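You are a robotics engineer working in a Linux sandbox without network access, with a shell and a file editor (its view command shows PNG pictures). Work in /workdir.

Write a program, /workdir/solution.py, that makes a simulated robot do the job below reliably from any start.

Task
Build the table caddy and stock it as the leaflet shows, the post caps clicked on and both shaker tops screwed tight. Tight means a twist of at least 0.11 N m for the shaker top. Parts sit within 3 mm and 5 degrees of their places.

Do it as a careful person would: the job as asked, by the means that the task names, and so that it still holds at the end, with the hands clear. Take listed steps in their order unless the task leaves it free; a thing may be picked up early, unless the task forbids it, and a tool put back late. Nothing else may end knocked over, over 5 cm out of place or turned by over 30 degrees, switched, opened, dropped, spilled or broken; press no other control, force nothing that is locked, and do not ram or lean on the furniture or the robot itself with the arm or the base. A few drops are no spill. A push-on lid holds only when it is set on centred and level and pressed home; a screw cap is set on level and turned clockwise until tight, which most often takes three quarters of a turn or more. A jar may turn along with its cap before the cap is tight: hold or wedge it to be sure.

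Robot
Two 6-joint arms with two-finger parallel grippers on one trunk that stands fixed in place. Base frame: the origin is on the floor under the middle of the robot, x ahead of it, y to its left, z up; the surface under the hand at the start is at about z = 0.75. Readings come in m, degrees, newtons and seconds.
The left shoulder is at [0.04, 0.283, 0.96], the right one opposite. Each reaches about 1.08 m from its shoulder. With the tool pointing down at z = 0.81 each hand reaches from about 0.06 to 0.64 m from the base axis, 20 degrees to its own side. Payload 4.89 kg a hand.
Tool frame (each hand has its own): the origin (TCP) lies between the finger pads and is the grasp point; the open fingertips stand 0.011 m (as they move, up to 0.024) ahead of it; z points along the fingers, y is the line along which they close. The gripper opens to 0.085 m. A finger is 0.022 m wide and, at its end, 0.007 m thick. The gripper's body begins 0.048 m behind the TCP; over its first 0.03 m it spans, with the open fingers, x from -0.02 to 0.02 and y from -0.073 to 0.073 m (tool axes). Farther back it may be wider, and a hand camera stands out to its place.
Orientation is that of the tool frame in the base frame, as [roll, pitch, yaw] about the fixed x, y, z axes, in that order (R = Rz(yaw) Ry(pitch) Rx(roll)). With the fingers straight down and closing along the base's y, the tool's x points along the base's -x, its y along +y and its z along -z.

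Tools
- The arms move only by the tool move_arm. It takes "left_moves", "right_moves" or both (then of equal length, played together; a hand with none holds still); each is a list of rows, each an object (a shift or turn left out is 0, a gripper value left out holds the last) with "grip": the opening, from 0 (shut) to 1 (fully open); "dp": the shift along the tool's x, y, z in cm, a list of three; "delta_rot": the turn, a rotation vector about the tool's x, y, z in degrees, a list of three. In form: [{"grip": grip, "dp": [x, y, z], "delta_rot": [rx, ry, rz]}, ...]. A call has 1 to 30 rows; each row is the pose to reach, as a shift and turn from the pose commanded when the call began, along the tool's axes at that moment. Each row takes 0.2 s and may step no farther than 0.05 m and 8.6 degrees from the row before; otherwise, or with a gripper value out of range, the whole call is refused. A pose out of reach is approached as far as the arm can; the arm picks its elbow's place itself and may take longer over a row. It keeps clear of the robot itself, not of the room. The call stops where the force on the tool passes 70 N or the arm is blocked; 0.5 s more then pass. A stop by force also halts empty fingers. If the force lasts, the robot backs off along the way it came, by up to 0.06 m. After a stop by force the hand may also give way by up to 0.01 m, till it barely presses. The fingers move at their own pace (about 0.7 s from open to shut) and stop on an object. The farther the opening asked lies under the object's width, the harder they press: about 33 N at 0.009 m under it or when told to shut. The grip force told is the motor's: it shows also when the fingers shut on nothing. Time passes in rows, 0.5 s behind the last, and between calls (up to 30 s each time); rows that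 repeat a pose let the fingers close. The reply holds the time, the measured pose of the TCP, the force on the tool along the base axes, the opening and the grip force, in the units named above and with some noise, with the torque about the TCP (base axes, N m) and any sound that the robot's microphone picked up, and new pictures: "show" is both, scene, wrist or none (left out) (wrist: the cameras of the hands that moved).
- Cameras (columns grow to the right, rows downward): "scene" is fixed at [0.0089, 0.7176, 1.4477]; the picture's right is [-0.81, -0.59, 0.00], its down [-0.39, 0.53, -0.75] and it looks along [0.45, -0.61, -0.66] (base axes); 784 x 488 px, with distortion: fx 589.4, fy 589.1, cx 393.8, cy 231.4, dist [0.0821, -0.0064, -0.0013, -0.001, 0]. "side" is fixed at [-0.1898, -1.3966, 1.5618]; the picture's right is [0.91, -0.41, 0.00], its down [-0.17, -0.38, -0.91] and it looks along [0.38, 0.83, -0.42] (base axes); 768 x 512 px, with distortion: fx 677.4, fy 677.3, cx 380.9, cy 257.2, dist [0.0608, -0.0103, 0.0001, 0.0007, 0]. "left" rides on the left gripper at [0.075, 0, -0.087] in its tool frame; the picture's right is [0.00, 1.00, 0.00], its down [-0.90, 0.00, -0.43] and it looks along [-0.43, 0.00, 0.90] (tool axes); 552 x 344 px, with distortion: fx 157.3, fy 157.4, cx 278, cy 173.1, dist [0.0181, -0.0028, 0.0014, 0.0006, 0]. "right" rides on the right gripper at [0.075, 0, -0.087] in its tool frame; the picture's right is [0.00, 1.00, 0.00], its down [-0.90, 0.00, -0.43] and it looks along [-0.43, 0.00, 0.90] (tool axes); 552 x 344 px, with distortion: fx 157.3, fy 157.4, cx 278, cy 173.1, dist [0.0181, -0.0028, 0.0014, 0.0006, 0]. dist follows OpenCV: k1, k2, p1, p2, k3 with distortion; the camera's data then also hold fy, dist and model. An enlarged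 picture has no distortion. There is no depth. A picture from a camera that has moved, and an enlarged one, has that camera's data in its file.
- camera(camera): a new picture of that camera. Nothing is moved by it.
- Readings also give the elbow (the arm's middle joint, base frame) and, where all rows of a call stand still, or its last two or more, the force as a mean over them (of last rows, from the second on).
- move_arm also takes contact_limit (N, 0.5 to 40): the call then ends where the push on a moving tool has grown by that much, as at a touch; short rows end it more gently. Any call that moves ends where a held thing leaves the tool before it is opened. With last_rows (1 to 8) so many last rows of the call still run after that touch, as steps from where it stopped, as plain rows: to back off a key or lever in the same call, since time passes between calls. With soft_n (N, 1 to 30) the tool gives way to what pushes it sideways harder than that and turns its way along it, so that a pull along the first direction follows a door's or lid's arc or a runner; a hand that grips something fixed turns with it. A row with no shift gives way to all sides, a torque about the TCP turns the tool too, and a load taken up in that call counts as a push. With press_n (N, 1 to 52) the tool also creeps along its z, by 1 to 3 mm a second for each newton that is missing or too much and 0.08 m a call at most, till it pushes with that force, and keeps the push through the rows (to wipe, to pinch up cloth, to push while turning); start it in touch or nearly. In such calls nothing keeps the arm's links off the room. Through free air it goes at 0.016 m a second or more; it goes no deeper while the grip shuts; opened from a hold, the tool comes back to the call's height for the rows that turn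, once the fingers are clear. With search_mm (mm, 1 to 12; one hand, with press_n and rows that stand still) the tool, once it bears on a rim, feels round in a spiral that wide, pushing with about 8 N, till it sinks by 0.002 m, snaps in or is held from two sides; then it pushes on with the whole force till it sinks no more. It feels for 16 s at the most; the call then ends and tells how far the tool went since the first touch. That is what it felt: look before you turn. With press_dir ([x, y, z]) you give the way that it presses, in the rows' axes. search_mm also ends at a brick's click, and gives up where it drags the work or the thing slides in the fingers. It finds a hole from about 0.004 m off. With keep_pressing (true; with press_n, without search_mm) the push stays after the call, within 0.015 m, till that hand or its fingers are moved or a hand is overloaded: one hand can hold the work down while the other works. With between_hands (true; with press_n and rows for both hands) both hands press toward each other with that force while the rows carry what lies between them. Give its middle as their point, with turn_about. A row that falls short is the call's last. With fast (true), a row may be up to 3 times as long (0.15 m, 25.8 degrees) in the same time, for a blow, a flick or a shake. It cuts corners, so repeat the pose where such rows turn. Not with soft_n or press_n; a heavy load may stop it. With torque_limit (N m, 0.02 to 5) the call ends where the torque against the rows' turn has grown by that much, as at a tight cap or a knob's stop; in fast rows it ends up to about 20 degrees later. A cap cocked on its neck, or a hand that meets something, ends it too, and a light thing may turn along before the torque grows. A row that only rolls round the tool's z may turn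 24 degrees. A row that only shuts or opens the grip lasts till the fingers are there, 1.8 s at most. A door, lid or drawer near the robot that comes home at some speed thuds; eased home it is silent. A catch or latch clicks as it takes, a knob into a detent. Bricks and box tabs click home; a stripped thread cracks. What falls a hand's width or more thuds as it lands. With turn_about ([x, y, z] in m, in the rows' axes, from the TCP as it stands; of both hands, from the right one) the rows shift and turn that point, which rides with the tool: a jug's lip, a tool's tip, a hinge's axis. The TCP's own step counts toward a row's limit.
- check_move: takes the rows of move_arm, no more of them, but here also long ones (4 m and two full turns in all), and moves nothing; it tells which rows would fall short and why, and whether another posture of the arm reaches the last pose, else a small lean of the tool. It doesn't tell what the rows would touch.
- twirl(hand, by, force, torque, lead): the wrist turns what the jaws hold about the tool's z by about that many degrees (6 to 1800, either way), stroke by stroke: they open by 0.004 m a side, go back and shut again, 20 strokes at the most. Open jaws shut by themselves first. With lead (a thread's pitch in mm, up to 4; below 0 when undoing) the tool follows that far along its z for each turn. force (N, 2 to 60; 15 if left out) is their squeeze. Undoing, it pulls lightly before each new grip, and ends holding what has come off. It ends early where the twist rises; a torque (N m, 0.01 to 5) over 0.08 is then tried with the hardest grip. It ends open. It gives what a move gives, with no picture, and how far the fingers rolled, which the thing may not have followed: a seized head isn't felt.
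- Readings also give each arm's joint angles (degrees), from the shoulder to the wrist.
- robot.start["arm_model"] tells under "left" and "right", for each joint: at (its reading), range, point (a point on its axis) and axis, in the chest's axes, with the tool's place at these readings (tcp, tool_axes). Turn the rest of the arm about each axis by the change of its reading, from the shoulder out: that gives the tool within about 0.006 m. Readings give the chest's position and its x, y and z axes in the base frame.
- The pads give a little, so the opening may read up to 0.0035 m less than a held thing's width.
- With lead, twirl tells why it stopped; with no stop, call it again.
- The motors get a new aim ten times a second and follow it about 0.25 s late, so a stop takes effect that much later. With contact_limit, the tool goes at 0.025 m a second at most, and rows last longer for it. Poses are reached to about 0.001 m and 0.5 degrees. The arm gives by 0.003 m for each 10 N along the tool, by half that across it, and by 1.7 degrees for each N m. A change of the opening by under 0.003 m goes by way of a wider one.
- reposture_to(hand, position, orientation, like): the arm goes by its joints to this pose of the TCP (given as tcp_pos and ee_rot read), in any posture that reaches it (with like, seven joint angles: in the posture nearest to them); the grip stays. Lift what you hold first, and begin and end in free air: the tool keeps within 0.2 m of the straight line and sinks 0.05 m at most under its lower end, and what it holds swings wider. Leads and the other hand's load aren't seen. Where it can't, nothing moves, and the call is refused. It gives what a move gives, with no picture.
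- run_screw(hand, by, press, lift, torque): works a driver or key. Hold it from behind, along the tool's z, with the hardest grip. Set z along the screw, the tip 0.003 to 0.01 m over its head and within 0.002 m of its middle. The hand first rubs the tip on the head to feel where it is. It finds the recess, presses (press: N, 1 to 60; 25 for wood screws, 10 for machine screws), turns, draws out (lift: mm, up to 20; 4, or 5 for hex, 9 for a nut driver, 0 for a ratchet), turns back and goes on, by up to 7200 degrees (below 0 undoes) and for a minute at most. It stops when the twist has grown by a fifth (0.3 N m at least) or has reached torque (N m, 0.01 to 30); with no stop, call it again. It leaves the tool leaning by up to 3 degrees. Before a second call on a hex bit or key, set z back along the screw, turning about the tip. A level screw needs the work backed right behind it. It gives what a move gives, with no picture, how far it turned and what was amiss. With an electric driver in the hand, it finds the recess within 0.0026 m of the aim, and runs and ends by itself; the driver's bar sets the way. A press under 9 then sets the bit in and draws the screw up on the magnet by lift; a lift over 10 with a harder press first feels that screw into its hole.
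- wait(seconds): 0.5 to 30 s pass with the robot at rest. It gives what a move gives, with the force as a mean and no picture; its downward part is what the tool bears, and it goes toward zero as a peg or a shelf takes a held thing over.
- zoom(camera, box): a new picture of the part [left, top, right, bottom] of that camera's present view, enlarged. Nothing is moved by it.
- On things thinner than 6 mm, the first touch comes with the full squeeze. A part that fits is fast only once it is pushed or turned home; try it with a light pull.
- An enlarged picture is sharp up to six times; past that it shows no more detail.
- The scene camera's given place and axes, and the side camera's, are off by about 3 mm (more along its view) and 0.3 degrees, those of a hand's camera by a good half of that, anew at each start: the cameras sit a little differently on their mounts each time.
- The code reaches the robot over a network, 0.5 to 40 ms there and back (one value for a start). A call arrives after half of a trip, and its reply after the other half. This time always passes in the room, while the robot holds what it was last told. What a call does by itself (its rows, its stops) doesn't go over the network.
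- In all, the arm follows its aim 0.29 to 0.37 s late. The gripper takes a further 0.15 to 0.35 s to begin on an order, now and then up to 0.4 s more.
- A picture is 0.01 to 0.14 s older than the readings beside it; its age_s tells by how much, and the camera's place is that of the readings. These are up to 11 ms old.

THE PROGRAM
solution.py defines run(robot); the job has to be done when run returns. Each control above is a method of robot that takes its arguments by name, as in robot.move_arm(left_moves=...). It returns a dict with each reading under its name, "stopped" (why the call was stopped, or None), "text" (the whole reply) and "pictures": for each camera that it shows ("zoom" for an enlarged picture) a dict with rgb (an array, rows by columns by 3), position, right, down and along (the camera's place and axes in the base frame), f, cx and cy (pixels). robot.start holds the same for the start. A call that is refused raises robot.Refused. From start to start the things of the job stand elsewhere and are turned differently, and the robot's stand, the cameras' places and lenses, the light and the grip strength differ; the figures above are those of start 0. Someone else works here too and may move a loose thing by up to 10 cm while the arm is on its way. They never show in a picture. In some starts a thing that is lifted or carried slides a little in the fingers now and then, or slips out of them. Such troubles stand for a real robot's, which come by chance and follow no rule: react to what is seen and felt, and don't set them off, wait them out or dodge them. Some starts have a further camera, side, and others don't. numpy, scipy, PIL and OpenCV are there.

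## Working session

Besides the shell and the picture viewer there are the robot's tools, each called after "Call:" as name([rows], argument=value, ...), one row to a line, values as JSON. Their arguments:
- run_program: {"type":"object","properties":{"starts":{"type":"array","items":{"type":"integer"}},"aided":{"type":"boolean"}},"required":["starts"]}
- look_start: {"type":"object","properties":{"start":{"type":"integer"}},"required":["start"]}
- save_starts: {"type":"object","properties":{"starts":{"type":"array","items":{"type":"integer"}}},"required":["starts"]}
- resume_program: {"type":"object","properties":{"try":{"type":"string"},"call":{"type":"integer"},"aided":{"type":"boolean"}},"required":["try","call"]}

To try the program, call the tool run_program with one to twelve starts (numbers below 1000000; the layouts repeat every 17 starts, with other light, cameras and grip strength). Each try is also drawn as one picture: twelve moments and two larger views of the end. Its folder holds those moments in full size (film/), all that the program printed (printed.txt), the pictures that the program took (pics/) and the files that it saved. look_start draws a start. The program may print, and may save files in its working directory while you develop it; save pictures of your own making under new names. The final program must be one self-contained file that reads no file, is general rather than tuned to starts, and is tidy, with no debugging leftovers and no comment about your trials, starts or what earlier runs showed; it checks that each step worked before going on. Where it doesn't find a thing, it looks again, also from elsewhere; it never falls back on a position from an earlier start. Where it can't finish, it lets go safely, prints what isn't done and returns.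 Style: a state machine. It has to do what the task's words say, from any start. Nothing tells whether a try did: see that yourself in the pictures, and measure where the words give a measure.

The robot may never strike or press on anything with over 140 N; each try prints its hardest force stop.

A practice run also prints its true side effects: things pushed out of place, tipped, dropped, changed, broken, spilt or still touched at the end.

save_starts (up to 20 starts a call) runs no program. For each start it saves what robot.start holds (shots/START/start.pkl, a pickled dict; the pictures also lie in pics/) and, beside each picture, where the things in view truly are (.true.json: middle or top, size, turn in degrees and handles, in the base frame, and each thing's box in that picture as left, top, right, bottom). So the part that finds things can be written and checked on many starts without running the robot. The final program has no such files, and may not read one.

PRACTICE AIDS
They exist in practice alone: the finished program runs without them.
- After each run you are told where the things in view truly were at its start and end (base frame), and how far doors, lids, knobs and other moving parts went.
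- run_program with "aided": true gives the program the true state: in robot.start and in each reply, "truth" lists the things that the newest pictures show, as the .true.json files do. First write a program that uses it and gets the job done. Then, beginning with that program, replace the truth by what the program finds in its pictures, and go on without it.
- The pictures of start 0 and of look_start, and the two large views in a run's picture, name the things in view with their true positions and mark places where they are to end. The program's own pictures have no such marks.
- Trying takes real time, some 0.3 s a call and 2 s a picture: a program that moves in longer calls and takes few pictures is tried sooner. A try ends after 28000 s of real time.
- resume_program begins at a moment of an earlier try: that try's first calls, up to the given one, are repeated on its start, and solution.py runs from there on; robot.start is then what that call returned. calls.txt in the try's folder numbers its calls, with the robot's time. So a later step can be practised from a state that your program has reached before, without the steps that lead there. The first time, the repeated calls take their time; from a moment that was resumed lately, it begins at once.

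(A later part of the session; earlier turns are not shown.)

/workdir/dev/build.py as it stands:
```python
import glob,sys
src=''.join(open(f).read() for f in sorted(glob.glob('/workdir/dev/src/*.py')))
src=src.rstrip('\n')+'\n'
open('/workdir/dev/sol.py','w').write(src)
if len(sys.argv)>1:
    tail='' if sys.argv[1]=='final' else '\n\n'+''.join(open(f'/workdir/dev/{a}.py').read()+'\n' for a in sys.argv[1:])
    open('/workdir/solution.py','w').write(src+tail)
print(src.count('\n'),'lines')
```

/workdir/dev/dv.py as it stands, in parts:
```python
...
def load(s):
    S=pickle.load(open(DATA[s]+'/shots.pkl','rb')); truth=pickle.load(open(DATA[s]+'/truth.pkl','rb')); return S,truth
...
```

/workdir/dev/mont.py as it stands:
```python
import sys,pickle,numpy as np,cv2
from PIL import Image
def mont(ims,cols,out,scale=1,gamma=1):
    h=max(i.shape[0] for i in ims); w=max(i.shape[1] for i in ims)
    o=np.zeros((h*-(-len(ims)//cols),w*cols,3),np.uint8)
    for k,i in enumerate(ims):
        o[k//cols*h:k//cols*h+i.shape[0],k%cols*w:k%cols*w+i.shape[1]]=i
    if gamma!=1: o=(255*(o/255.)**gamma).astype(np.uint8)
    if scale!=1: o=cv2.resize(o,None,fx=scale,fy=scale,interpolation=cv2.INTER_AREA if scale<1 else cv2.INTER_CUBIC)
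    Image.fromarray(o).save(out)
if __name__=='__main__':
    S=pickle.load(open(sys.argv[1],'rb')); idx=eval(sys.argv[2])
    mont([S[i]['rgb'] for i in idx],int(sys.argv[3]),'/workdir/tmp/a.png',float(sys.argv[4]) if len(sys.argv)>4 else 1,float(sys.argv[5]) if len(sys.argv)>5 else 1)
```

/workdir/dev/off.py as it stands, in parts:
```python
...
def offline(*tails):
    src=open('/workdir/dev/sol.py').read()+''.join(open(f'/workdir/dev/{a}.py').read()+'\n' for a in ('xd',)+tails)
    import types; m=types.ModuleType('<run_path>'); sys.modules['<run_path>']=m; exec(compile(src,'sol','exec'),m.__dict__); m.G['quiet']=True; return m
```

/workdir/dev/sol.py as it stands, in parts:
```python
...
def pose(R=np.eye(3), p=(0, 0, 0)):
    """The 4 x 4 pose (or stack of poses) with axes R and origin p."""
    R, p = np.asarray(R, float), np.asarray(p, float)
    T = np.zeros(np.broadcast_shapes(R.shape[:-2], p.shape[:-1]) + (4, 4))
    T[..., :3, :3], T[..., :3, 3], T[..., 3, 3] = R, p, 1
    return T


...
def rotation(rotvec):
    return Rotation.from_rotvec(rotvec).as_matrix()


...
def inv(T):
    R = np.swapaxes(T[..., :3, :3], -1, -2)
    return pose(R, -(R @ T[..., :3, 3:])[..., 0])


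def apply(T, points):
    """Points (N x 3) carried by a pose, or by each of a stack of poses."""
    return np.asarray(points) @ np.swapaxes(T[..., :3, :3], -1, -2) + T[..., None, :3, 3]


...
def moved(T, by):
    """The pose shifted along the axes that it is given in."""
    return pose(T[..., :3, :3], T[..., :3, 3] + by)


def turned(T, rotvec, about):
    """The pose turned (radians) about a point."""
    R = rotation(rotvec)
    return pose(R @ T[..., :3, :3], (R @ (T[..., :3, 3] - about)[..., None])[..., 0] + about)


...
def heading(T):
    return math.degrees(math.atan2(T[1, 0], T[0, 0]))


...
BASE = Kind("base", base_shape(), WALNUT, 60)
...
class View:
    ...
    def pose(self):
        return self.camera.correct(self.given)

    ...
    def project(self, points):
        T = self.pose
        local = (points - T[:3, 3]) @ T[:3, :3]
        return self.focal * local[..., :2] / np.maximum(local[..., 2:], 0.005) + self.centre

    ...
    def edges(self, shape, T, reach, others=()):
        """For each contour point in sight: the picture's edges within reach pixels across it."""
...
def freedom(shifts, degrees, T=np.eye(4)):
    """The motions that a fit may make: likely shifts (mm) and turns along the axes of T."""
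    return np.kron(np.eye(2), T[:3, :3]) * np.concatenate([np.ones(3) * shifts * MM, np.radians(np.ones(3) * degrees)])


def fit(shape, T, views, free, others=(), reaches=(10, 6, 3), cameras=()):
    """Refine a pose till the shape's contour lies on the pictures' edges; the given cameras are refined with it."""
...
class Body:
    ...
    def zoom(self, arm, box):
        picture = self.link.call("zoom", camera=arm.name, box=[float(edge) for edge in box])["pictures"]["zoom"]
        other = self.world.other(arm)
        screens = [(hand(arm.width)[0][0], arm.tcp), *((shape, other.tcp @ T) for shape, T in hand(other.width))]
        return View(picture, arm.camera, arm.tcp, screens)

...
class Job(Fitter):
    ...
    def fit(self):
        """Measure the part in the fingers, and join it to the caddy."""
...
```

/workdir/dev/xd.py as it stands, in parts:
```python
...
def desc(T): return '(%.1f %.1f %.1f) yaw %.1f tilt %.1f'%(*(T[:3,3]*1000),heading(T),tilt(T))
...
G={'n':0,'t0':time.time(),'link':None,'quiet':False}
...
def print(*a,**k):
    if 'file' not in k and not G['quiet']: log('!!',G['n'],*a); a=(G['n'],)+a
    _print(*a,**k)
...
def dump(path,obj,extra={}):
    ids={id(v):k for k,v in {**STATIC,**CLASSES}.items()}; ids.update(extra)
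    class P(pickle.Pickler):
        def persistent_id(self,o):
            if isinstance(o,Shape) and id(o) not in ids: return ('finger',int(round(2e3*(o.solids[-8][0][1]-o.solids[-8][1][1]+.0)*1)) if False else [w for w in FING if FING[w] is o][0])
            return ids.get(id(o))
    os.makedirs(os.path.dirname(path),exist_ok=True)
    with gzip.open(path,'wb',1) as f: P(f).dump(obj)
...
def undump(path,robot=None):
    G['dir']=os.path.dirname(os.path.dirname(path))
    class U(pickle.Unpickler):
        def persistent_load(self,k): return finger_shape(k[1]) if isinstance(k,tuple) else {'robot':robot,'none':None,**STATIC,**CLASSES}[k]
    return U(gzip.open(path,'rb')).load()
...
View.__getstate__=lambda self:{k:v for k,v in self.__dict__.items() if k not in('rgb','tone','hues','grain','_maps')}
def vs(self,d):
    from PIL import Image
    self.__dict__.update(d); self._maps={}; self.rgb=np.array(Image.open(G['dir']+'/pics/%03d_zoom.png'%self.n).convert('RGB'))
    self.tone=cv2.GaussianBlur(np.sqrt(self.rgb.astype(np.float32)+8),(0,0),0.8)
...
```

```bash
cd /workdir && sed -e 's/  */ /g' -e 's/\[ /[/g' runs/035_start0/printed.txt | head -62 | cut -c1-175
```

```text
start [516.6 217.5 1032.3] err [0. 0. 0.] [0. 0. 0.] [180. 0. 180.] [8.4 0.7 0. 105.7 106.4 90. 8.3] [0.1 -0. 0. 0. -0. -0. ]
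long [361.7 479.5 1031.2] err [1.5 0.2 -0.5] [0.01 -0.12 -0.24] [-180. -17.9 -177.4] [-30. -16.6 0. 118.2 85.6 98.1 -26.2] [0.1 0.2 -0. 0.3 -0. -0.1]
 wait [361.7 479.5 1031.2] err [1.6 0.1 -0.5] [0.01 -0.12 -0.24] [-180. -17.9 -177.4] [-29.9 -16.6 0. 118.2 85.6 98.1 -26.2] [0.2 0.2 -0. 0.3 -0. -0.1]
 hold [361.7 479.5 1031.2] err [1.6 0.1 -0.5] [0.01 -0.12 -0.24] [-180. -17.9 -177.4] [-29.9 -16.6 0. 118.2 85.6 98.1 -26.2] [0.2 0.2 -0. 0.3 -0. -0.1]
long [420. 319.8 1002.8] err [0.4 0.1 -0.7] [0.06 -0.13 -0.02] [179.9 -13. 161.6] [-2.3 -8.6 0. 116.6 95.8 94.6 -20.3] [0. 0. 0.1 0.2 -0. -0.1]
 wait [420. 319.8 1002.8] err [0.4 0.2 -0.7] [-0.03 -0.1 0. ] [-180. -13. 161.6] [-2.3 -8.6 0. 116.6 95.8 94.6 -20.3] [0. 0. 0.1 0.2 -0. -0.1]
 hold [420. 319.8 1002.8] err [0.4 0.2 -0.7] [-0.03 -0.1 0. ] [-180. -13. 161.6] [-2.3 -8.6 0. 116.6 95.8 94.6 -20.3] [0. 0. 0.1 0.2 -0. -0.1]
long [402.5 415.4 1030.3] err [-0.6 -1. -0.4] [0.02 -0.01 -0.04] [-180. -1.5 -119.2] [-22.9 -23.1 0. 124.4 100.2 89. 37.9] [0.1 -0.2 0.1 0.1 -0.1 0. ]
 wait [402.5 415.4 1030.3] err [-0.6 -1. -0.5] [0.02 -0.01 -0.04] [-180. -1.5 -119.2] [-22.9 -23.1 0. 124.4 100.2 89. 37.9] [0.1 -0.2 0.1 0.1 -0.1 0. ]
 hold [402.5 415.4 1030.3] err [-0.6 -1. -0.5] [0.02 -0.01 -0.04] [-180. -1.5 -119.2] [-22.9 -23.1 0. 124.4 100.2 89. 37.9] [0.1 -0.2 0.1 0.1 -0.1 0. ]
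long [418.7 181.4 1026.2] err [0.9 -1.3 0.1] [-0.09 0.06 -0.26] [-179.9 14.6 168.6] [16.3 -15.5 0. 125.5 124.7 91.1 4.8] [0. 0.2 -0.2 0.1 -0.2 -0.1]
 wait [418.7 181.4 1026.2] err [0.9 -1.3 0.2] [-0.09 0.06 -0.16] [-179.9 14.6 168.7] [16.3 -15.5 0. 125.5 124.7 91.1 4.8] [0. 0.2 -0.2 0.1 -0.2 -0.1]
 hold [418.7 181.4 1026.2] err [0.9 -1.3 0.2] [-0.09 0.06 -0.16] [-179.9 14.6 168.7] [16.3 -15.5 0. 125.5 124.7 91.1 4.8] [0. 0.2 -0.2 0.1 -0.2 -0.1]
long [436.7 492.3 1096.2] err [2.1 -1.6 -1.8] [-0.12 -0.04 -0.3 ] [-179.9 8.7 -120.2] [-27.9 -21.1 0. 116.3 102.7 94.5 31.6] [0.3 0.3 0. 0.3 -0.1 0. ]
 wait [436.7 492.3 1096.2] err [2. -1.6 -1.8] [-0.12 -0.04 -0.3 ] [-179.9 8.7 -120.2] [-27.9 -21.1 0. 116.3 102.7 94.5 31.6] [0.3 0.3 0. 0.3 -0.1 0. ]
 hold [436.7 492.3 1096.2] err [2. -1.6 -1.8] [-0.12 -0.04 -0.3 ] [-179.9 8.7 -120.2] [-27.9 -21.1 0. 116.3 102.7 94.5 31.6] [0.3 0.3 0. 0.3 -0.1 0. ]
long [390.9 164.3 1097. ] err [-1. 0. -2.2] [-0.04 0.03 -0.15] [-180. -1.7 -126.2] [18.1 -12.9 0. 108.3 94.8 88.4 71.9] [0.1 -0.1 0.4 0.3 -0. -0.1]
 hold [390.9 164.3 1097. ] err [-0.9 0.1 -2.2] [-0.04 0.03 -0.15] [-180. -1.7 -126.2] [18.1 -12.9 0. 108.3 94.8 88.4 71.9] [0.1 -0.1 0.4 0.3 -0. -0.1]
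 ease [390.9 164.3 1057. ] err [0.2 0.2 -0.1] [-0.04 0.03 -0.15] [-180. -1.7 -126.2] [18. -12. 0. 113.2 100.6 88.4 71.8] [-0. 0. 0. -0. -0. -0.2]
long [467.2 410.7 1061.3] err [-0.1 0.7 -0.3] [-0.01 0.17 -0.06] [-180. 15.2 -176.2] [-20.8 -22.6 0. 124.8 116.8 85.6 -16.4] [-0.1 0. -0. -0.2 0. -0.1]
 hold [467.2 410.7 1061.3] err [-0.1 0.6 -0.3] [-0.01 0.17 -0.06] [-180. 15.2 -176.2] [-20.8 -22.6 0. 124.8 116.8 85.6 -16.4] [-0.1 0. -0. -0.2 0. -0.1]
 ease [467.2 410.7 1021.3] err [-0.3 0. 1.1] [-0.01 0.17 -0.06] [-180. 15.2 -176.2] [-20.7 -20.8 0. 129.7 123.4 85.6 -16.3] [-0. -0. -0.2 -0.4 0. -0. ]
long [446.3 283.7 1006.2] err [0.5 0.9 -0.4] [-0.02 -0. 0.15] [180. 18.4 -79.7] [10.5 -4.7 0. 115. 103.6 107.1 111.8] [-0.1 0. 0. 0.1 -0.1 -0. ]
 hold [446.3 283.7 1006.2] err [0.5 0.9 -0.4] [-0.02 -0. 0.15] [180. 18.4 -79.7] [10.5 -4.7 0. 115. 103.6 107.1 111.8] [-0.1 0. 0. 0.1 -0.1 -0. ]
 ease [446.3 283.7 966.2] err [0.2 0.4 -0.8] [-0.02 -0. 0.15] [180. 18.4 -79.7] [10.6 -2.2 0. 119.2 110.3 107.1 111.9] [-0. 0.1 0.1 0.2 -0.1 0.1]
long [460.4 204. 1084. ] err [0.2 -0.2 0.3] [0. -0. 0.08] [-180. -14.1 -146. ] [6.2 -2.8 0. 99.6 86. 81. 39.3] [0.1 0. -0.1 0. 0. 0.1]
 hold [460.4 204. 1084. ] err [0.2 -0.1 0.3] [0. -0. 0.08] [-180. -14.1 -146. ] [6.2 -2.8 0. 99.7 86. 81. 39.3] [0.1 0. 0. 0. 0. 0.1]
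 ease [460.4 204. 1044. ] err [-0.1 -0.2 0. ] [0. -0. 0.08] [-180. -14.1 -146. ] [6.1 -1.9 0. 104.8 92. 81. 39.3] [-0. -0. 0.1 0. 0. 0.1]
long [495.7 159.2 1082. ] err [-0.5 0. 0.3] [-0.11 0.26 0.12] [-179.9 -0.7 -177.6] [15.5 0.6 0. 98.1 98. 89.7 17.9] [-0. 0. -0.2 -0.4 -0.2 0.1]
 hold [495.7 159.2 1082. ] err [-0.5 0. 0.4] [-0.11 0.26 0.12] [-179.9 -0.7 -177.6] [15.5 0.6 0. 98.1 98. 89.7 17.9] [-0. 0. -0.2 -0.4 -0.2 0.1]
 ease [495.7 159.2 1042. ] err [0.2 -0.1 -0.6] [-0.11 0.36 0.12] [-179.9 -0.8 -177.6] [15.4 1.8 0. 103. 104.1 89.7 17.9] [-0.1 0.1 -0.1 -0.3 -0.2 0.1]
long [372.2 420.9 1019.1] err [0.4 -0.9 1.1] [-0.08 0.08 -0.09] [-180. -11.6 -136.1] [-28. -22.1 0. 123.4 90.2 86.9 15.6] [0.3 0.1 -0.3 -0.2 -0. 0.2]
 hold [372.2 420.9 1019.1] err [0.4 -1.1 1.2] [-0.01 0.15 -0.11] [179.9 -11.6 -136.1] [-28. -22.1 0. 123.4 90.2 86.9 15.6] [0.3 0.1 -0.3 -0.2 -0. 0.2]
 ease [372.2 420.9 979.1] err [-1. 0.1 -0.3] [-0.01 0.15 -0.11] [179.9 -11.6 -136.1] [-28.3 -20.5 0. 128.8 97. 87. 15.3] [-0. -0. 0.1 -0.2 0.1 -0.1]
long [519.5 450.6 1047.2] err [-0.9 -0.4 -0.4] [-0.09 0.12 -0.15] [-179.9 -14.1 79.4] [-13.8 -6.3 0. 112.7 112.2 102.8 -115. ] [-0. -0.1 0. -0.2 -0.1 -0.1]
 hold [519.5 450.6 1047.2] err [-0.9 -0.4 -0.3] [-0.09 0.12 -0.15] [-179.9 -14.1 79.4] [-13.8 -6.3 0. 112.7 112.2 102.8 -115.1] [-0. -0.1 0. -0.2 -0.1 -0.2]
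 ease [519.5 450.6 1007.2] err [0.7 -0.4 -0.4] [-0.09 0.12 -0.25] [-179.9 -14.1 79.3] [-13.8 -4.1 0. 117. 118.7 102.8 -115. ] [-0. 0.1 -0.1 -0.1 -0.1 -0.1]
long [472.1 388. 1083.6] err [0.4 -0.3 0.5] [-0.04 0.09 -0.21] [-179.9 19.7 125.6] [-26.8 -20.2 0. 117.8 100.6 70.5 -80.7] [0. 0.1 -0.2 -0.3 -0. -0.2]
 hold [472.1 388. 1083.6] err [0.4 -0.3 0.4] [-0.04 0.09 -0.21] [-179.9 19.7 125.6] [-26.8 -20.2 0. 117.8 100.6 70.6 -80.7] [0. 0.1 -0.2 -0.3 0.1 -0.2]
 ease [472.1 388. 1043.6] err [0. -0.1 -0.2] [-0.04 0.09 -0.21] [-179.9 19.7 125.6] [-26.8 -19. 0. 123.2 107.1 70.6 -80.7] [0. 0.1 -0.1 -0.2 0.1 -0.2]
long [470.7 422. 1096.4] err [-0.4 -0.4 0. ] [-0.17 -0.13 -0.25] [180. 11.6 127.4] [-26.5 -18.1 0. 113.1 97.2 78.6 -78.9] [-0.1 -0.2 0.1 -0.1 -0.2 -0.4]
 hold [470.7 422. 1096.4] err [-0.4 -0.4 0.1] [-0.17 -0.13 -0.25] [180. 11.6 127.4] [-26.5 -18.1 0. 113.1 97.2 78.6 -78.9] [-0.1 -0.2 0.1 -0.1 -0.2 -0.4]
 ease [470.7 422. 1056.4] err [0.1 0.1 -0.6] [-0.17 -0.13 -0.25] [180. 11.6 127.4] [-26.5 -17.1 0. 118.4 103.6 78.6 -78.9] [-0.1 -0. 0.1 0.1 -0.2 -0.4]
long [450. 200. 1000.] err [0.4 1.8 0.8] [0.2 -0.1 -0.1] [179.8 0.1 179.9] [11.9 -5.3 0. 116.3 111. 90.2 11.8] [-0.1 -0.1 0. -0.1 0.2 -0.2]
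 step [450.3 200. 1000. ] err [0.1 1.9 0.8] [0.2 -0.1 -0.1] [179.8 0.1 179.9] [11.9 -5.3 0. 116.3 111. 90.2 11.7] [-0.1 -0.2 0. -0.1 0.2 -0.3]
 step [450.6 200. 1000. ] err [0.4 1.1 0.8] [0.2 -0.1 -0.1] [179.8 0.1 179.9] [12. -5.2 0. 116.1 111. 90.2 11.8] [0. -0.1 -0.1 -0.1 0.2 -0.2]
 step [450.9 200. 1000. ] err [-0. 1.2 0. ] [0.2 -0.1 -0.1] [179.8 0.1 179.9] [12. -5.1 0. 116.3 111.2 90.2 11.8] [0. -0. 0.1 0.1 0.2 -0.2]
 step [451.2 200. 1000. ] err [-0.3 1.2 0.1] [0.2 -0.1 -0.1] [179.8 0.1 179.9] [12. -5.1 0. 116.3 111.2 90.2 11.8] [0. -0.1 0.2 0.1 0.2 -0.2]
 step [451.5 200. 1000. ] err [0.1 0.4 -0.2] [0.2 -0.1 -0.1] [179.8 0.1 179.9] [12.1 -5. 0. 116.1 111.2 90.2 11.9] [0.1 -0. -0. 0.1 0.2 -0.1]
 step [451.8 200. 1000. ] err [-0.2 0.4 -0.2] [0.2 -0.1 -0.1] [179.8 0.1 179.9] [12.1 -5. 0. 116.1 111.2 90.2 11.9] [0.1 -0.1 0. 0.1 0.2 -0.1]
 step [452.1 200. 1000. ] err [-0.5 0.4 -0.2] [0.2 -0.1 -0.1] [179.8 0.1 179.9] [12.1 -5. 0. 116.1 111.2 90.2 11.9] [0.2 -0.1 0.1 0.1 0.2 -0. ]
 step [452.4 200. 1000. ] err [-0.3 -0.6 -0.1] [0.2 -0.1 -0.1] [179.8 0.1 179.9] [12.1 -4.8 0. 116. 111.2 90.2 12. ] [0.2 0.1 -0. 0.1 0.2 0.1]
 step [452.1 200. 1000. ] err [-0. -0.5 -0.1] [0.2 -0.1 -0.1] [179.8 0.1 179.9] [12.1 -4.8 0. 116. 111.2 90.2 12. ] [0.2 0.1 -0. 0.1 0.2 0.1]
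 step [451.8 200. 1000. ] err [0.3 -0.5 -0.1] [0.2 -0.1 -0.1] [179.8 0.1 179.9] [12.1 -4.8 0. 116. 111.2 90.2 12. ] [0.1 0.1 -0.1 0.1 0.2 0. ]
 step [451.5 200. 1000. ] err [0.1 0.2 0. ] [0.2 -0.1 -0.1] [179.8 0.1 179.9] [12.1 -5. 0. 116.1 111.2 90.2 11.9] [0.1 -0. -0. 0.1 0.2 -0.1]
 step [451.2 200. 1000. ] err [0.4 0.2 0. ] [0.2 -0.1 -0.1] [179.8 0.1 179.9] [12.1 -5. 0. 116.1 111.2 90.2 11.9] [0.1 0. -0. 0.1 0.2 -0.1]
 step [450.9 200. 1000. ] err [-0. 1.2 -0.1] [0.2 -0.1 -0.1] [179.8 0.1 179.9] [12. -5.1 0. 116.3 111.2 90.2 11.8] [0. -0. 0.1 0.1 0.2 -0.2]
 step [450.6 200. 1000. ] err [-0.4 0.6 -0.2] [0.2 -0.1 -0.1] [179.8 0.1 179.9] [12.1 -5.2 0. 116.3 111.2 90.2 11.9] [0.1 -0.1 0.1 0.1 0.2 -0.1]
 step [450.3 200. 1000. ] err [-0.1 0.6 -0.2] [0.2 -0.1 -0.1] [179.8 0.1 179.9] [12.1 -5.2 0. 116.3 111.2 90.2 11.9] [0.1 -0.1 0. 0.1 0.2 -0.1]
 step [450. 200. 1000.] err [-0.7 -0.2 -0.2] [0.2 -0.1 -0.1] [179.8 0.1 179.9] [12.2 -5.2 0. 116.4 111.2 90.2 12. ] [0.2 -0. 0.1 0.1 0.2 -0. ]
 step [450. 200.3 1000. ] err [-0.7 -0.5 -0.2] [0.2 -0.1 -0.1] [179.8 0.1 179.9] [12.2 -5.2 0. 116.4 111.2 90.2 12. ] [0.2 -0. 0.1 0.1 0.2 0. ]
 step [450. 200.6 1000. ] err [-1.2 0.1 -0.1] [0.2 -0.1 -0.1] [179.8 0.1 179.9] [12.1 -5.4 0. 116.5 111.1 90.2 11.9] [0.2 -0.2 0.2 -0. 0.2 -0. ]
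```

```bash
cd /workdir && cat dev/off.py; ls runs/034_start0/rec | head -30 | tr '\n' ' '; ls runs/034_start0/pics | head; cat runs/034_start0/pics/$(ls runs/034_start0/pics | grep json | sed -n 30p); python3 -c "
import json;d=json.load(open('shots/0/000_scene.true.json')) if 0 else None
"; ls shots/0; head -c 600 shots/0/*scene.true.json
```

```text
import sys; sys.path.insert(0,'/workdir/dev')
def offline(*tails):
    src=open('/workdir/dev/sol.py').read()+''.join(open(f'/workdir/dev/{a}.py').read()+'\n' for a in ('xd',)+tails)
    import types; m=types.ModuleType('<run_path>'); sys.modules['<run_path>']=m; exec(compile(src,'sol','exec'),m.__dict__); m.G['quiet']=True; return m
0040_detect_BASE_1.pkl 0076_calibrate_BASE_2.pkl 0076_detect_CAP_12.pkl 0076_detect_CARTON_5.pkl 0076_detect_CHILLI_7.pkl 0076_detect_FULL_RACK_3.pkl 0076_detect_MAT_4.pkl 0076_detect_PEPPER_10.pkl 0076_detect_PICKS_8.pkl 0076_detect_SALT_9.pkl 0076_detect_TOP_11.pkl 0076_detect_WAD_6.pkl 0080_study_PEPPER_13.pkl 0084_study_SALT_14.pkl 0088_study_PICKS_15.pkl 0092_study_CAP_16.pkl 0096_study_WAD_17.pkl 0100_study_CARTON_18.pkl 0104_study_CAP_19.pkl 0108_study_TOP_20.pkl 0112_study_CHILLI_21.pkl 0116_study_TOP_22.pkl 0120_study_CAP_23.pkl 0124_study_CAP_24.pkl 0128_study_LONG_25.pkl 0130_still_there_LONG_26.pkl 0138_refit_base_BASE_27.pkl 0140_refit_load_LONG_28.pkl 0155_study_LONG_29.pkl 0157_still_there_LONG_30.pkl 000_left.json
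000_left.png
000_right.json
000_right.png
000_scene.json
000_scene.png
000_side.json
000_side.png
006_zoom.json
006_zoom.png
{"position": [0.4141, 0.0048, 1.0497], "right": [-0.9495, 0.2835, -0.135], "down": [0.0597, 0.585, 0.8088], "along": [0.3082, 0.7599, -0.5723], "f": 944.8, "cx": 324.4, "cy": 323.2, "age_s": 0.134}pics
start.pklhead: cannot open 'shots/0/*scene.true.json' for reading: No such file or directory
```

```bash
cd /workdir && python3 dev/build.py >/dev/null && cat > tmp/t1.py <<'EOF'
import sys,glob; sys.path.insert(0,'/workdir/dev')
from off import offline
m=offline(); np=m.np
name,a,k,r=m.undump('/workdir/runs/034_start0/rec/0076_calibrate_BASE_2.pkl')
shape,T,views,free,others,reaches,cams=a
print(m.desc(r.pose),r.support,[c.mount*1e3 for c in cams],[c.bias*1e3 for c in cams])
# per station
st={}
for v in views: st.setdefault(tuple(v.given[:3,3].round(3)),[]).append(v)
for key,vs in st.items():
    f=m.fit(shape,r.pose,vs,m.freedom((2,2,0.01),(0.01,0.01,1)),others,(5,3,3))
    print(np.array(key),len(vs),cams.index(vs[0].camera),'%.2f %d'%(f.support,f.count),((f.pose-r.pose)[:3,3]*1e3).round(2),round(m.heading(f.pose)-m.heading(r.pose),2))
for p in sorted(glob.glob('/workdir/runs/034_start0/rec/*refit_base*'))[:14]:
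    name,a,k,r=m.undump(p); shape,T,views,free,others,reaches=a
    st={}
    for v in views: st.setdefault(tuple(v.given[:3,3].round(3)),[]).append(v)
    print(p[-30:],m.desc(r.pose))
    for key,vs in st.items():
        f=m.fit(shape,m.moved(r.pose,m.Z*(.75-r.pose[2,3])),vs,m.freedom((2,2,0.01),(0.01,0.01,1)),others,(5,3,3))
        g=m.fit(shape,r.pose,vs,m.freedom((2,2,2),(0.01,0.01,1)),others,(5,3,3))
        print('     ',np.array(key),'%.2f %d'%(f.support,f.count),m.desc(f.pose),' free z',m.desc(g.pose))
EOF
python3 tmp/t1.py
```

```text
Traceback (most recent call last):
  File "/workdir/tmp/t1.py", line 4, in <module>
    name,a,k,r=m.undump('/workdir/runs/034_start0/rec/0076_calibrate_BASE_2.pkl')
               ~~~~~~~~^^^^^^^^^^^^^^^^^^^^^^^^^^^^^^^^^^^^^^^^^^^^^^^^^^^^^^^^^^
  File "sol", line 2075, in undump
  File "sol", line 2082, in vs
FileNotFoundError: [Errno 2] No such file or directory: '/workdir/runs/034_start0/pics/043_zoom.png'
```

```bash
cd /workdir && ls runs/034_start0/pics | grep png | tr '\n' ' ' | cut -c1-1500; echo; ls runs/034_start0/pics | grep -c png; grep -c zoom runs/034_start0/calls.txt; sed -n 1,12p runs/034_start0/calls.txt; du -sh runs/034_start0; df -h /workdir | tail -1
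```

```text
000_left.png 000_right.png 000_scene.png 000_side.png 006_zoom.png 009_zoom.png 011_zoom.png 013_zoom.png 015_zoom.png 018_zoom.png 020_zoom.png 022_zoom.png 024_zoom.png 028_zoom.png 031_zoom.png 033_zoom.png 035_zoom.png 037_zoom.png 040_zoom.png 042_zoom.png 044_zoom.png 046_zoom.png 049_zoom.png 050_zoom.png 051_zoom.png 055_zoom.png 056_zoom.png 057_zoom.png 059_zoom.png 060_zoom.png 064_zoom.png 065_zoom.png 069_zoom.png 070_zoom.png 071_zoom.png 075_zoom.png 076_zoom.png 077_zoom.png 078_zoom.png 080_zoom.png 081_zoom.png 082_zoom.png 086_zoom.png 087_zoom.png 088_zoom.png 091_zoom.png 093_zoom.png 095_zoom.png 097_zoom.png 1001_zoom.png 1002_zoom.png 1004_zoom.png 1005_zoom.png 100_zoom.png 1011_zoom.png 1013_zoom.png 1017_zoom.png 1019_zoom.png 1021_zoom.png 1023_zoom.png 1025_zoom.png 1027_zoom.png 1029_zoom.png 102_zoom.png 1031_zoom.png 1033_zoom.png 1035_zoom.png 1037_zoom.png 1043_zoom.png 1045_zoom.png 1047_zoom.png 104_zoom.png 1053_zoom.png 1055_zoom.png 1057_zoom.png 1064_zoom.png 1066_zoom.png 1068_zoom.png 106_zoom.png 1070_zoom.png 1072_zoom.png 1074_zoom.png 1076_zoom.png 1078_zoom.png 1080_zoom.png 1082_zoom.png 1085_zoom.png 1091_zoom.png 1094_zoom.png 1096_zoom.png 1098_zoom.png 109_zoom.png 1100_zoom.png 1102_zoom.png 1104_zoom.png 1106_zoom.png 1108_zoom.png 1110_zoom.png 1113_zoom.png 1115_zoom.png 1117_zoom.png 111_zoom.png 1123_zoom.png 1125_zoom.png 1128_zoom.png 1130_zoom.png 1132_zoom.png 1134_zoom.png 1136_zoom.png 1138_zoom.png 113_zoom.png 

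328
324
1 1.9 s move_arm
2 3.2 s move_arm
3 6.1 s move_arm
4 9.6 s move_arm
5 9.6 s zoom
6 11.1 s move_arm
7 11.1 s zoom
8 12.6 s move_arm
9 12.7 s zoom
10 14.2 s move_arm
11 14.2 s zoom
12 15.7 s move_arm
85M	runs/034_start0
/dev/vda        252G  2.7G   79G   4% /
```

```bash
cd /workdir && python3 - <<'EOF'
p='dev/xd.py'; s=open(p).read()
s=s.replace("""self.rgb=np.array(Image.open(G['dir']+'/pics/%03d_zoom.png'%self.n).convert('RGB'))""","""self.rgb=np.array(Image.open(picfile(self)).convert('RGB'))""")
s=s.replace("""def vs(self,d):""","""PICS={}
def picfile(v):
    import json
    if G['dir'] not in PICS:
        fs=glob.glob(G['dir']+'/pics/*zoom.json'); js=[json.load(open(f)) for f in fs]
        PICS[G['dir']]=(fs,np.array([[*np.array(j['position'])*1e3,j['f'],j['cx'],j['cy'],int(os.path.basename(f).split('_')[0])*1e-3] for j,f in zip(js,fs)]))
    fs,K=PICS[G['dir']]; v.file=fs[np.abs(K-[*v.given[:3,3]*1e3,v.focal,*v.centre,v.n*1e-3]).sum(1).argmin()][:-4]+'png'; return v.file
def vs(self,d):""")
open(p,'w').write(s)
EOF
python3 tmp/t1.py
```

```text
(480.2 125.2 749.7) yaw -90.3 tilt 0.0 0.5957468910943847 [array([ 1.35,  0.69,  3.71, -2.98, -2.5 , -0.37]), array([-0.3 , -1.27, -1.68, -5.8 ,  1.4 ,  1.76])] [array([ 0.43,  0.28,  0.12,  1.31,  0.28, -1.27]), array([-0.71,  0.72,  0.02,  0.96,  0.23, -1.51])]
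[0.41 0.01 1.05] 3 1 0.63 484 [-0.01 -0.08  0.  ] -0.01
[0.55 0.24 1.05] 3 1 0.55 480 [ 0.01 -0.11 -0.  ] -0.01
[0.41 0.01 1.05] 2 1 0.70 379 [ 0.03 -0.14  0.  ] 0.04
[0.48 0.26 1.05] 2 1 0.71 438 [-0.04 -0.1  -0.  ] 0.02
[0.48 0.26 1.05] 3 0 0.56 507 [-0.03  0.1  -0.  ] 0.01
[ 0.48 -0.01  1.05] 4 0 0.63 698 [0.09 0.03 0.01] 0.04
[0.48 0.26 1.05] 3 0 0.59 603 [-0.14  0.02 -0.  ] 0.04
[0.6  0.19 1.05] 3 0 0.59 516 [-0.05  0.07  0.01] 0.04
ec/0138_refit_base_BASE_27.pkl (480.2 125.1 749.7) yaw -90.4 tilt 0.0
      [ 0.35 -0.    1.13] 0.65 945 (480.1 125.0 750.0) yaw -90.4 tilt 0.0  free z (480.2 125.1 749.5) yaw -90.4 tilt 0.0
ec/0166_refit_base_BASE_31.pkl (481.5 125.6 749.6) yaw -90.4 tilt 0.0
      [ 0.63 -0.14  1.15] 0.59 1110 (481.6 125.4 750.0) yaw -90.4 tilt 0.0  free z (481.3 125.9 749.2) yaw -90.4 tilt 0.0
ec/0187_refit_base_BASE_33.pkl (481.3 126.7 749.6) yaw -90.5 tilt 0.0
      [ 0.64 -0.14  1.15] 0.59 1118 (481.5 126.4 750.0) yaw -90.5 tilt 0.0  free z (481.2 126.8 749.4) yaw -90.6 tilt 0.0
ec/0206_refit_base_BASE_35.pkl (480.5 126.2 749.6) yaw -90.2 tilt 0.0
      [0.6  0.04 1.11] 0.55 556 (480.4 126.3 750.0) yaw -90.2 tilt 0.0  free z (480.4 126.4 749.4) yaw -90.2 tilt 0.0
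      [0.36 0.21 1.11] 0.61 563 (480.5 126.3 750.0) yaw -90.3 tilt 0.0  free z (480.6 126.2 749.5) yaw -90.3 tilt 0.0
ec/0220_refit_base_BASE_40.pkl (481.3 126.5 749.6) yaw -90.3 tilt 0.0
      [ 0.64 -0.14  1.15] 0.61 910 (481.4 126.3 750.0) yaw -90.3 tilt 0.0  free z (481.3 126.4 749.7) yaw -90.3 tilt 0.0
ec/0247_refit_base_BASE_44.pkl (481.3 126.9 749.6) yaw -90.4 tilt 0.0
      [ 0.64 -0.14  1.15] 0.60 926 (481.5 126.7 750.0) yaw -90.3 tilt 0.0  free z (481.3 126.9 749.6) yaw -90.4 tilt 0.0
ec/0266_refit_base_BASE_46.pkl (480.3 126.6 749.6) yaw -90.3 tilt 0.0
      [0.6  0.21 1.11] 0.50 536 (480.3 126.8 750.0) yaw -90.3 tilt 0.0  free z (480.1 126.5 749.2) yaw -90.3 tilt 0.0
      [0.36 0.04 1.11] 0.56 473 (480.3 126.5 750.0) yaw -90.3 tilt 0.0  free z (480.4 126.5 749.6) yaw -90.3 tilt 0.0
ec/0280_refit_base_BASE_51.pkl (481.1 127.2 749.6) yaw -90.3 tilt 0.0
      [ 0.64 -0.14  1.18] 0.55 634 (481.2 127.0 750.0) yaw -90.3 tilt 0.1  free z (481.1 127.2 749.7) yaw -90.3 tilt 0.1
ec/0301_refit_base_BASE_53.pkl (481.3 127.4 749.6) yaw -90.4 tilt 0.1
      [ 0.64 -0.14  1.18] 0.54 640 (481.4 127.2 750.0) yaw -90.4 tilt 0.1  free z (481.2 127.5 749.1) yaw -90.4 tilt 0.1
ec/0333_refit_base_BASE_55.pkl (480.9 127.6 749.6) yaw -90.4 tilt 0.1
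      [ 0.64 -0.14  1.18] 0.55 649 (481.0 127.4 750.0) yaw -90.4 tilt 0.1  free z (480.9 127.5 749.8) yaw -90.4 tilt 0.1
ec/0361_refit_base_BASE_57.pkl (480.0 127.4 749.6) yaw -90.4 tilt 0.1
      [0.63 0.1  1.11] 0.49 452 (480.2 127.5 750.0) yaw -90.4 tilt 0.0  free z (480.2 127.5 749.8) yaw -90.4 tilt 0.0
      [0.33 0.13 1.11] 0.62 445 (479.9 127.2 750.0) yaw -90.3 tilt 0.0  free z (479.9 127.2 749.7) yaw -90.3 tilt 0.0
ec/0386_refit_base_BASE_63.pkl (481.0 127.8 749.6) yaw -90.4 tilt 0.1
      [ 0.64 -0.14  1.19] 0.54 624 (481.1 127.6 750.0) yaw -90.4 tilt 0.1  free z (480.9 127.9 749.3) yaw -90.4 tilt 0.1
ec/0420_refit_base_BASE_67.pkl (481.0 127.7 749.6) yaw -90.4 tilt 0.1
      [ 0.64 -0.14  1.19] 0.56 679 (481.2 127.5 750.0) yaw -90.4 tilt 0.1  free z (481.0 127.7 749.5) yaw -90.4 tilt 0.1
ec/0446_refit_base_BASE_69.pkl (480.3 126.9 749.7) yaw -90.4 tilt 0.1
      [0.6  0.21 1.11] 0.51 662 (480.2 127.1 750.0) yaw -90.4 tilt 0.1  free z (480.2 127.1 750.0) yaw -90.4 tilt 0.1
      [0.37 0.27 1.08] 0.54 429 (480.5 126.7 750.0) yaw -90.3 tilt 0.1  free z (480.6 126.6 749.4) yaw -90.4 tilt 0.1
```

```bash
cd /workdir && cat dev/dv.py | head -40; cat > tmp/t2.py <<'EOF'
import sys,glob; sys.path.insert(0,'/workdir/dev')
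from off import offline
m=offline(); np=m.np
name,a,k,r=m.undump('/workdir/runs/034_start0/rec/0076_calibrate_BASE_2.pkl')
cams=a[-1]
for p in sorted(glob.glob('/workdir/runs/034_start0/rec/*refit_base*'))[:24]:
    name,a,k,r=m.undump(p); shape,T,views,free,others,reaches=a
    v=views[0]; c=v.camera
    print(p[-30:],m.desc(r.pose),c.count,(c.bias*1e3).round(2),v.given[:3,3],v.given[:3,2],v.focal,v.centre)
EOF
python3 tmp/t2.py
```

```text
import sys,pickle,json,time
sys.path.insert(0,'/workdir/dev')
from sol import *
from mont import mont
np.set_printoptions(precision=2,suppress=True,linewidth=200)
def overlay(view,items,k=1,gamma=0.75,others=()):
    im=cv2.resize((255*(view.rgb/255.)**gamma).astype(np.uint8),None,fx=k,fy=k,interpolation=cv2.INTER_CUBIC)
    for shape,T in items:
        e=view.edges(shape,T,2,[o for o in others if o[1] is not T])
        if e:
            for uv in view.project(e.points): cv2.circle(im,tuple(int(a) for a in((uv+.5)*k-.5)*16),int(8*k+4),(255,0,255),-1,cv2.LINE_AA,4)
    return im
def upright(x,y,z,yaw): return shift(x,y,z)@spin(Z,yaw)
def desc(T): return '(%.1f %.1f %.1f) yaw %.2f tilt %.2f'%(*(T[:3,3]*1000),heading(T),tilt(T))
def dimfit(make,d0,sig,groups,reaches=(12,8,5,3,3,2)):
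    """groups: list of [T, views, free]"""
    d=np.array(d0,float); sig=np.array(sig,float); n=len(d); G=len(groups); st=np.zeros(n+6*G)
    for reach in reaches:
        sh=make(*d); alts=[]
        for k in range(n):
            for e in (1e-3,-1e-3):
                a=make(*(d+e*np.eye(n)[k]))
                if len(a.core)==len(sh.core): break
            alts.append((a,e))
        rows=[];F=[]
        for gi,(T,views,free) in enumerate(groups):
            for v in views:
                e=v.edges(sh,T,reach)
                if not e: continue
                g=v.gradients(e,at(T,sh.middle))[0]; eye=at(inv(T),v.eye)
                J=np.zeros((len(g),len(st))); J[:,n+6*gi:n+6*gi+6]=g@free
                for k,(a,eps) in enumerate(alts):
                    if len(a.core)==len(sh.core): J[:,k]=((apply(T,a.contour(eye)[0][e.index])-e.points)*g[:,:3]).sum(1)/eps*sig[k]
                rows.append(J);F.append(e)
        J=np.vstack(rows); off=np.vstack([e.offsets for e in F]); w=np.vstack([e.strengths for e in F]); s=np.zeros(len(st))
        for b in np.geomspace(reach/2,max(0.7,reach/5),8):
            q=w*np.exp(-.5*((off-(J@s)[:,None])/b)**2); t=q.sum(1); ww=t/(t+.2)/b**2
            H=J.T@(J*ww[:,None])+np.eye(len(st)); s=np.linalg.solve(H,J.T@(ww*(q*off).sum(1)/(t+1e-9))-st)
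        st+=s; d=d+s[:n]*sig
        for gi,g in enumerate(groups):
ec/0138_refit_base_BASE_27.pkl (480.2 125.1 749.7) yaw -90.4 tilt 0.0 41 [-0.74  0.8   0.02  1.16  0.24 -1.35] [ 0.35 -0.    1.13] [-0.31  0.3  -0.9 ] 553.4 [673.5 351.8]
ec/0166_refit_base_BASE_31.pkl (481.5 125.6 749.6) yaw -90.4 tilt 0.0 44 [-0.75  0.8   0.03  1.18  0.24 -1.3 ] [ 0.63 -0.14  1.15] [ 0.22  0.45 -0.87] 681.1 [-27.6 523.6]
ec/0187_refit_base_BASE_33.pkl (481.3 126.7 749.6) yaw -90.5 tilt 0.0 47 [-0.75  0.79  0.05  1.2   0.23 -1.25] [ 0.64 -0.15  1.15] [ 0.22  0.45 -0.87] 673.8 [-33.1 527.1]
ec/0206_refit_base_BASE_35.pkl (480.5 126.2 749.6) yaw -90.2 tilt 0.0 39 [ 0.46  0.3   0.13  1.38  0.23 -1.23] [0.6  0.04 1.11] [ 0.21  0.37 -0.9 ] 557.1 [-33.8 294.9]
ec/0220_refit_base_BASE_40.pkl (481.3 126.5 749.6) yaw -90.3 tilt 0.0 50 [-0.76  0.8   0.04  1.22  0.23 -1.22] [ 0.64 -0.14  1.15] [ 0.22  0.45 -0.87] 672.4 [-32.  527.8]
ec/0247_refit_base_BASE_44.pkl (481.3 126.9 749.6) yaw -90.4 tilt 0.0 53 [-0.76  0.81  0.04  1.24  0.23 -1.19] [ 0.64 -0.14  1.15] [ 0.22  0.45 -0.87] 674.4 [-30.8 528.6]
ec/0266_refit_base_BASE_46.pkl (480.3 126.6 749.6) yaw -90.3 tilt 0.0 51 [ 0.48  0.28  0.13  1.39  0.23 -1.24] [0.6  0.21 1.11] [ 0.3  -0.31 -0.9 ] 365.9 [413.7 398.6]
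ec/0280_refit_base_BASE_51.pkl (481.1 127.2 749.6) yaw -90.3 tilt 0.0 56 [-0.75  0.81  0.03  1.24  0.23 -1.16] [ 0.64 -0.14  1.18] [ 0.22  0.45 -0.87] 720.8 [-10.7 544.2]
ec/0301_refit_base_BASE_53.pkl (481.3 127.4 749.6) yaw -90.4 tilt 0.1 59 [-0.76  0.81  0.04  1.26  0.23 -1.14] [ 0.64 -0.14  1.18] [ 0.22  0.45 -0.87] 719.4 [-13.6 542.4]
ec/0333_refit_base_BASE_55.pkl (480.9 127.6 749.6) yaw -90.4 tilt 0.1 62 [-0.76  0.81  0.04  1.26  0.23 -1.12] [ 0.64 -0.14  1.18] [ 0.22  0.45 -0.87] 720.3 [-12.5 543.4]
ec/0361_refit_base_BASE_57.pkl (480.0 127.4 749.6) yaw -90.4 tilt 0.1 61 [ 0.49  0.26  0.15  1.34  0.16 -1.31] [0.63 0.1  1.11] [-0.21 -0.37 -0.9 ] 452.3 [559.  406.9]
ec/0386_refit_base_BASE_63.pkl (481.0 127.8 749.6) yaw -90.4 tilt 0.1 65 [-0.76  0.81  0.04  1.27  0.22 -1.11] [ 0.64 -0.14  1.19] [ 0.22  0.45 -0.87] 733.4 [ -6.  548.3]
ec/0420_refit_base_BASE_67.pkl (481.0 127.7 749.6) yaw -90.4 tilt 0.1 68 [-0.77  0.81  0.04  1.28  0.21 -1.1 ] [ 0.64 -0.14  1.19] [ 0.22  0.45 -0.87] 732.8 [ -5.3 547.6]
ec/0446_refit_base_BASE_69.pkl (480.3 126.9 749.7) yaw -90.4 tilt 0.1 76 [ 0.49  0.27  0.14  1.29  0.13 -1.26] [0.6  0.21 1.11] [ 0.12 -0.19 -0.98] 477.4 [147.2 394.6]
ec/0494_refit_base_BASE_79.pkl (479.9 127.6 749.7) yaw -90.2 tilt 0.1 78 [ 0.49  0.26  0.14  1.3   0.13 -1.29] [0.32 0.23 1.11] [-0.22 -0.37 -0.9 ] 386.2 [ 40.7 419.4]
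ec/0525_refit_base_BASE_84.pkl (480.2 127.5 749.7) yaw -90.1 tilt 0.1 81 [ 0.49  0.26  0.13  1.3   0.14 -1.29] [0.24 0.13 1.19] [ 0.   -0.43 -0.9 ] 481.6 [-85.5 517.2]
ec/0554_refit_base_BASE_88.pkl (480.3 127.2 749.6) yaw -90.2 tilt 0.1 86 [ 0.5   0.26  0.13  1.3   0.14 -1.29] [0.62 0.02 1.19] [-0.31 -0.31 -0.9 ] 537.9 [633.  475.2]
ec/0568_refit_base_BASE_96.pkl (480.5 127.0 749.6) yaw -89.9 tilt 0.1 91 [ 0.5   0.26  0.13  1.31  0.14 -1.26] [0.6  0.04 1.11] [ 0.14  0.29 -0.95] 515.3 [197.4 439.7]
c/0603_refit_base_BASE_108.pkl (480.9 126.5 749.6) yaw -89.9 tilt 0.1 95 [ 0.5   0.26  0.13  1.28  0.13 -1.26] [0.4  0.43 1.18] [ 0.51 -0.46 -0.73] 726.0 [360.2 432.8]
c/0654_refit_base_BASE_117.pkl (480.3 127.0 749.6) yaw -90.1 tilt 0.1 96 [-0.78  0.8   0.03  1.3   0.2  -1.11] [ 0.36 -0.08  1.24] [-0.38  0.21 -0.9 ] 703.5 [784.3 447.2]
c/0668_refit_base_BASE_119.pkl (480.7 126.9 749.5) yaw -90.0 tilt 0.1 106 [ 0.51  0.27  0.12  1.25  0.11 -1.23] [0.62 0.02 1.19] [ 0.31  0.3  -0.9 ] 606.4 [-96.5 419.5]
c/0774_refit_base_BASE_132.pkl (482.8 127.0 749.5) yaw -90.6 tilt 0.2 104 [-0.78  0.81  0.03  1.31  0.2  -1.14] [ 0.48 -0.18  1.16] [ 0.37  0.57 -0.73] 840.8 [-13.3 388.6]
c/0886_refit_base_BASE_135.pkl (480.6 126.6 749.4) yaw -90.1 tilt 0.4 114 [ 0.52  0.27  0.12  1.28  0.13 -1.22] [0.6  0.04 1.11] [ 0.21  0.37 -0.9 ] 551.3 [-33.8 294.4]
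c/0896_refit_base_BASE_144.pkl (480.7 126.7 749.4) yaw -90.0 tilt 0.7 118 [ 0.52  0.27  0.12  1.28  0.13 -1.22] [0.6  0.04 1.12] [ 0.21  0.37 -0.9 ] 555.3 [-35.5 299.3]
```

```bash
cd /workdir && cat > tmp/t3.py <<'EOF'
import sys,glob,pickle; sys.path.insert(0,'/workdir/dev')
from off import offline
m=offline(); np=m.np
from scipy.optimize import least_squares
R='/workdir/runs/034_start0/rec/'
name,a,k,r=m.undump(R+'0076_calibrate_BASE_2.pkl'); cams=a[-1]
data=[]
def add(g,views,T,others):
    for v in views:
        f=m.fit(m.BASE.shape,T,[v],m.freedom(1,0.3),others,(6,3,3,2))
        e=v.edges(m.BASE.shape,f.pose,2,others)
        if not e: continue
        w=e.strengths.max(1); ok=w>.5; off=e.offsets[np.arange(len(w)),e.strengths.argmax(1)]
        ci=int(v.camera.bias[0]<0)
        data.append(dict(g=g,c=ci,P=m.apply(m.inv(f.pose),e.points)[ok],uv=(v.project(e.points)+e.across*off[:,None])[ok],n=e.across[ok],given=v.given,f=v.focal,cc=v.centre,T=T,tag=v.n))
add(0,a[2],r.pose,a[4])
for n,g in ((138,0),(206,1),(220,1),(247,1),(266,1),(280,1),(361,2),(386,2),(420,2),(446,2),(654,3),(668,3),(774,3),(886,3)):
    name,a,k,r=m.undump(glob.glob(R+'%04d_refit_base*'%n)[0]); add(g,a[2],m.pose(m.Rotation.from_matrix(r.pose[:3,:3]).as_matrix(),r.pose[:3,3]),a[4])
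pickle.dump((data,[c.bias for c in cams],[c.mount for c in cams]),open('tmp/ba.pkl','wb'))
EOF
python3 tmp/t3.py; cat > tmp/t4.py <<'EOF'
import sys,pickle; sys.path.insert(0,'/workdir/dev')
from sol import *
from scipy.optimize import least_squares
np.set_printoptions(precision=2,suppress=True,linewidth=200)
data,bias,mount=pickle.load(open('tmp/ba.pkl','rb'))
T0={}
for d in data: T0.setdefault(d['g'],d['T'])
def res(x,per=False):
    out=[]
    for d in data:
        c=x[16*d['c']:16*d['c']+16]*1e-3; g=x[32+3*d['g']:35+3*d['g']]*1e-3
        T=moved(turned(T0[d['g']],g[2]*Z,T0[d['g']][:3,3]),[g[0],g[1],x[44]*1e-3+.75-T0[d['g']][2,3]])
        b=bias[d['c']]+c[10:16]
        C=pose(rotation(b[3:])@d['given'][:3,:3],d['given'][:3,3]+b[:3])@pose(rotation(c[3:6]),c[:3])
        L=apply(inv(C)@T,d['P']); ray=L[:,:2]/L[:,2:]
        ray=ray*(1+c[6]+c[7]*(ray**2).sum(1)[:,None])*(1,1+c[8])
        out.append(((d['f']*ray+d['cc']-d['uv'])*d['n']).sum(1)/d['f']*1e3)
    return out if per else np.concatenate(out)
for name,idx in (('mount',range(6)),('+f',range(7)),('+f k',range(8)),('+f k asp',range(9)),('+worldrot',[*range(6),13,14,15]),('+world',[*range(6),*range(10,16)]),('all',[*range(9),*range(10,16)])):
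    I=[i+16*c for c in (0,1) for i in idx]+list(range(32,45))
    def full(p): x=np.zeros(45); x[I]=p; return x
    s=least_squares(lambda p:np.r_[res(full(p)),p*.3],np.zeros(len(I)),loss='soft_l1',f_scale=.7)
    x=full(s.x); print(name,'cost %.0f'%s.cost); print('  ',x[:16]); print('  ',x[16:32]); print('  ',x[32:])
EOF
python3 tmp/t4.py
```

```text
mount cost 7011
   [ 1.21  0.49  3.59 -3.89 -1.43 -0.7   0.    0.    0.    0.    0.    0.    0.    0.    0.    0.  ]
   [-0.19  0.05 -1.06 -1.11  1.97 -0.18  0.    0.    0.    0.    0.    0.    0.    0.    0.    0.  ]
   [ 0.02 -0.02  1.48 -0.13  0.21  0.84  0.12 -0.14  2.32  0.24 -0.15  2.78 -0.46]
+f cost 6957
   [ 1.2   0.52  3.45 -3.75 -1.38 -0.7   0.7   0.    0.    0.    0.    0.    0.    0.    0.    0.  ]
   [-0.23 -0.19 -0.49 -2.03  2.08 -0.21 -2.58  0.    0.    0.    0.    0.    0.    0.    0.    0.  ]
   [ 0.03 -0.01  1.47 -0.13  0.23  0.93  0.12 -0.13  2.37  0.26 -0.14  2.78 -0.45]
+f k cost 6943
   [ 1.19  0.54  3.52 -3.69 -1.37 -0.63  0.56 -0.16  0.    0.    0.    0.    0.    0.    0.    0.  ]
   [-0.33 -0.09 -1.05 -1.76  2.26 -0.11 -1.39  0.78  0.    0.    0.    0.    0.    0.    0.    0.  ]
   [ 0.03 -0.01  1.37 -0.13  0.22  0.73  0.11 -0.14  2.23  0.26 -0.14  2.79 -0.45]
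+f k asp cost 6935
   [ 1.21  0.56  3.48 -3.8  -1.43 -0.65  0.67 -0.02 -0.55  0.    0.    0.    0.    0.    0.    0.  ]
   [-0.33 -0.1  -1.02 -1.69  2.25 -0.1  -1.39  0.77  0.17  0.    0.    0.    0.    0.    0.    0.  ]
   [ 0.03 -0.01  1.3  -0.13  0.22  0.75  0.11 -0.14  2.23  0.26 -0.15  2.72 -0.47]
+worldrot cost 6820
   [ 1.13  0.57  3.56 -3.67 -1.68  0.31  0.    0.    0.    0.    0.    0.    0.   -0.21  0.11  0.82]
   [-0.16 -0.19 -1.18 -1.9   1.2   0.75  0.    0.    0.    0.    0.    0.    0.    0.29  0.41  0.77]
   [-0.05 -0.03  1.59 -0.2   0.15  0.44  0.08 -0.22  2.03  0.16 -0.17  2.35 -0.4 ]
+world cost 6808
   [ 1.1   0.61  3.55 -3.56 -1.57  0.35  0.    0.    0.    0.   -0.02  0.14  0.03 -0.53  0.04  0.81]
   [-0.13 -0.31 -1.03 -2.07  1.03  0.84  0.    0.    0.    0.    0.01  0.    0.28  0.33  0.43  0.9 ]
   [-0.04  0.01  1.53 -0.2   0.19  0.41  0.08 -0.17  1.98  0.15 -0.14  2.34 -0.3 ]
all cost 6777
   [ 1.11  0.65  3.48 -3.59 -1.6   0.38  0.45  0.03 -0.61  0.   -0.02  0.12  0.02 -0.56 -0.01  0.84]
   [-0.27 -0.3  -1.19 -2.16  1.5   0.72 -0.31  0.7  -0.05  0.   -0.03  0.05  0.31  0.06  0.23  0.73]
   [-0.03 -0.01  1.48 -0.18  0.17  0.4   0.09 -0.2   1.95  0.19 -0.19  2.36 -0.34]
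```

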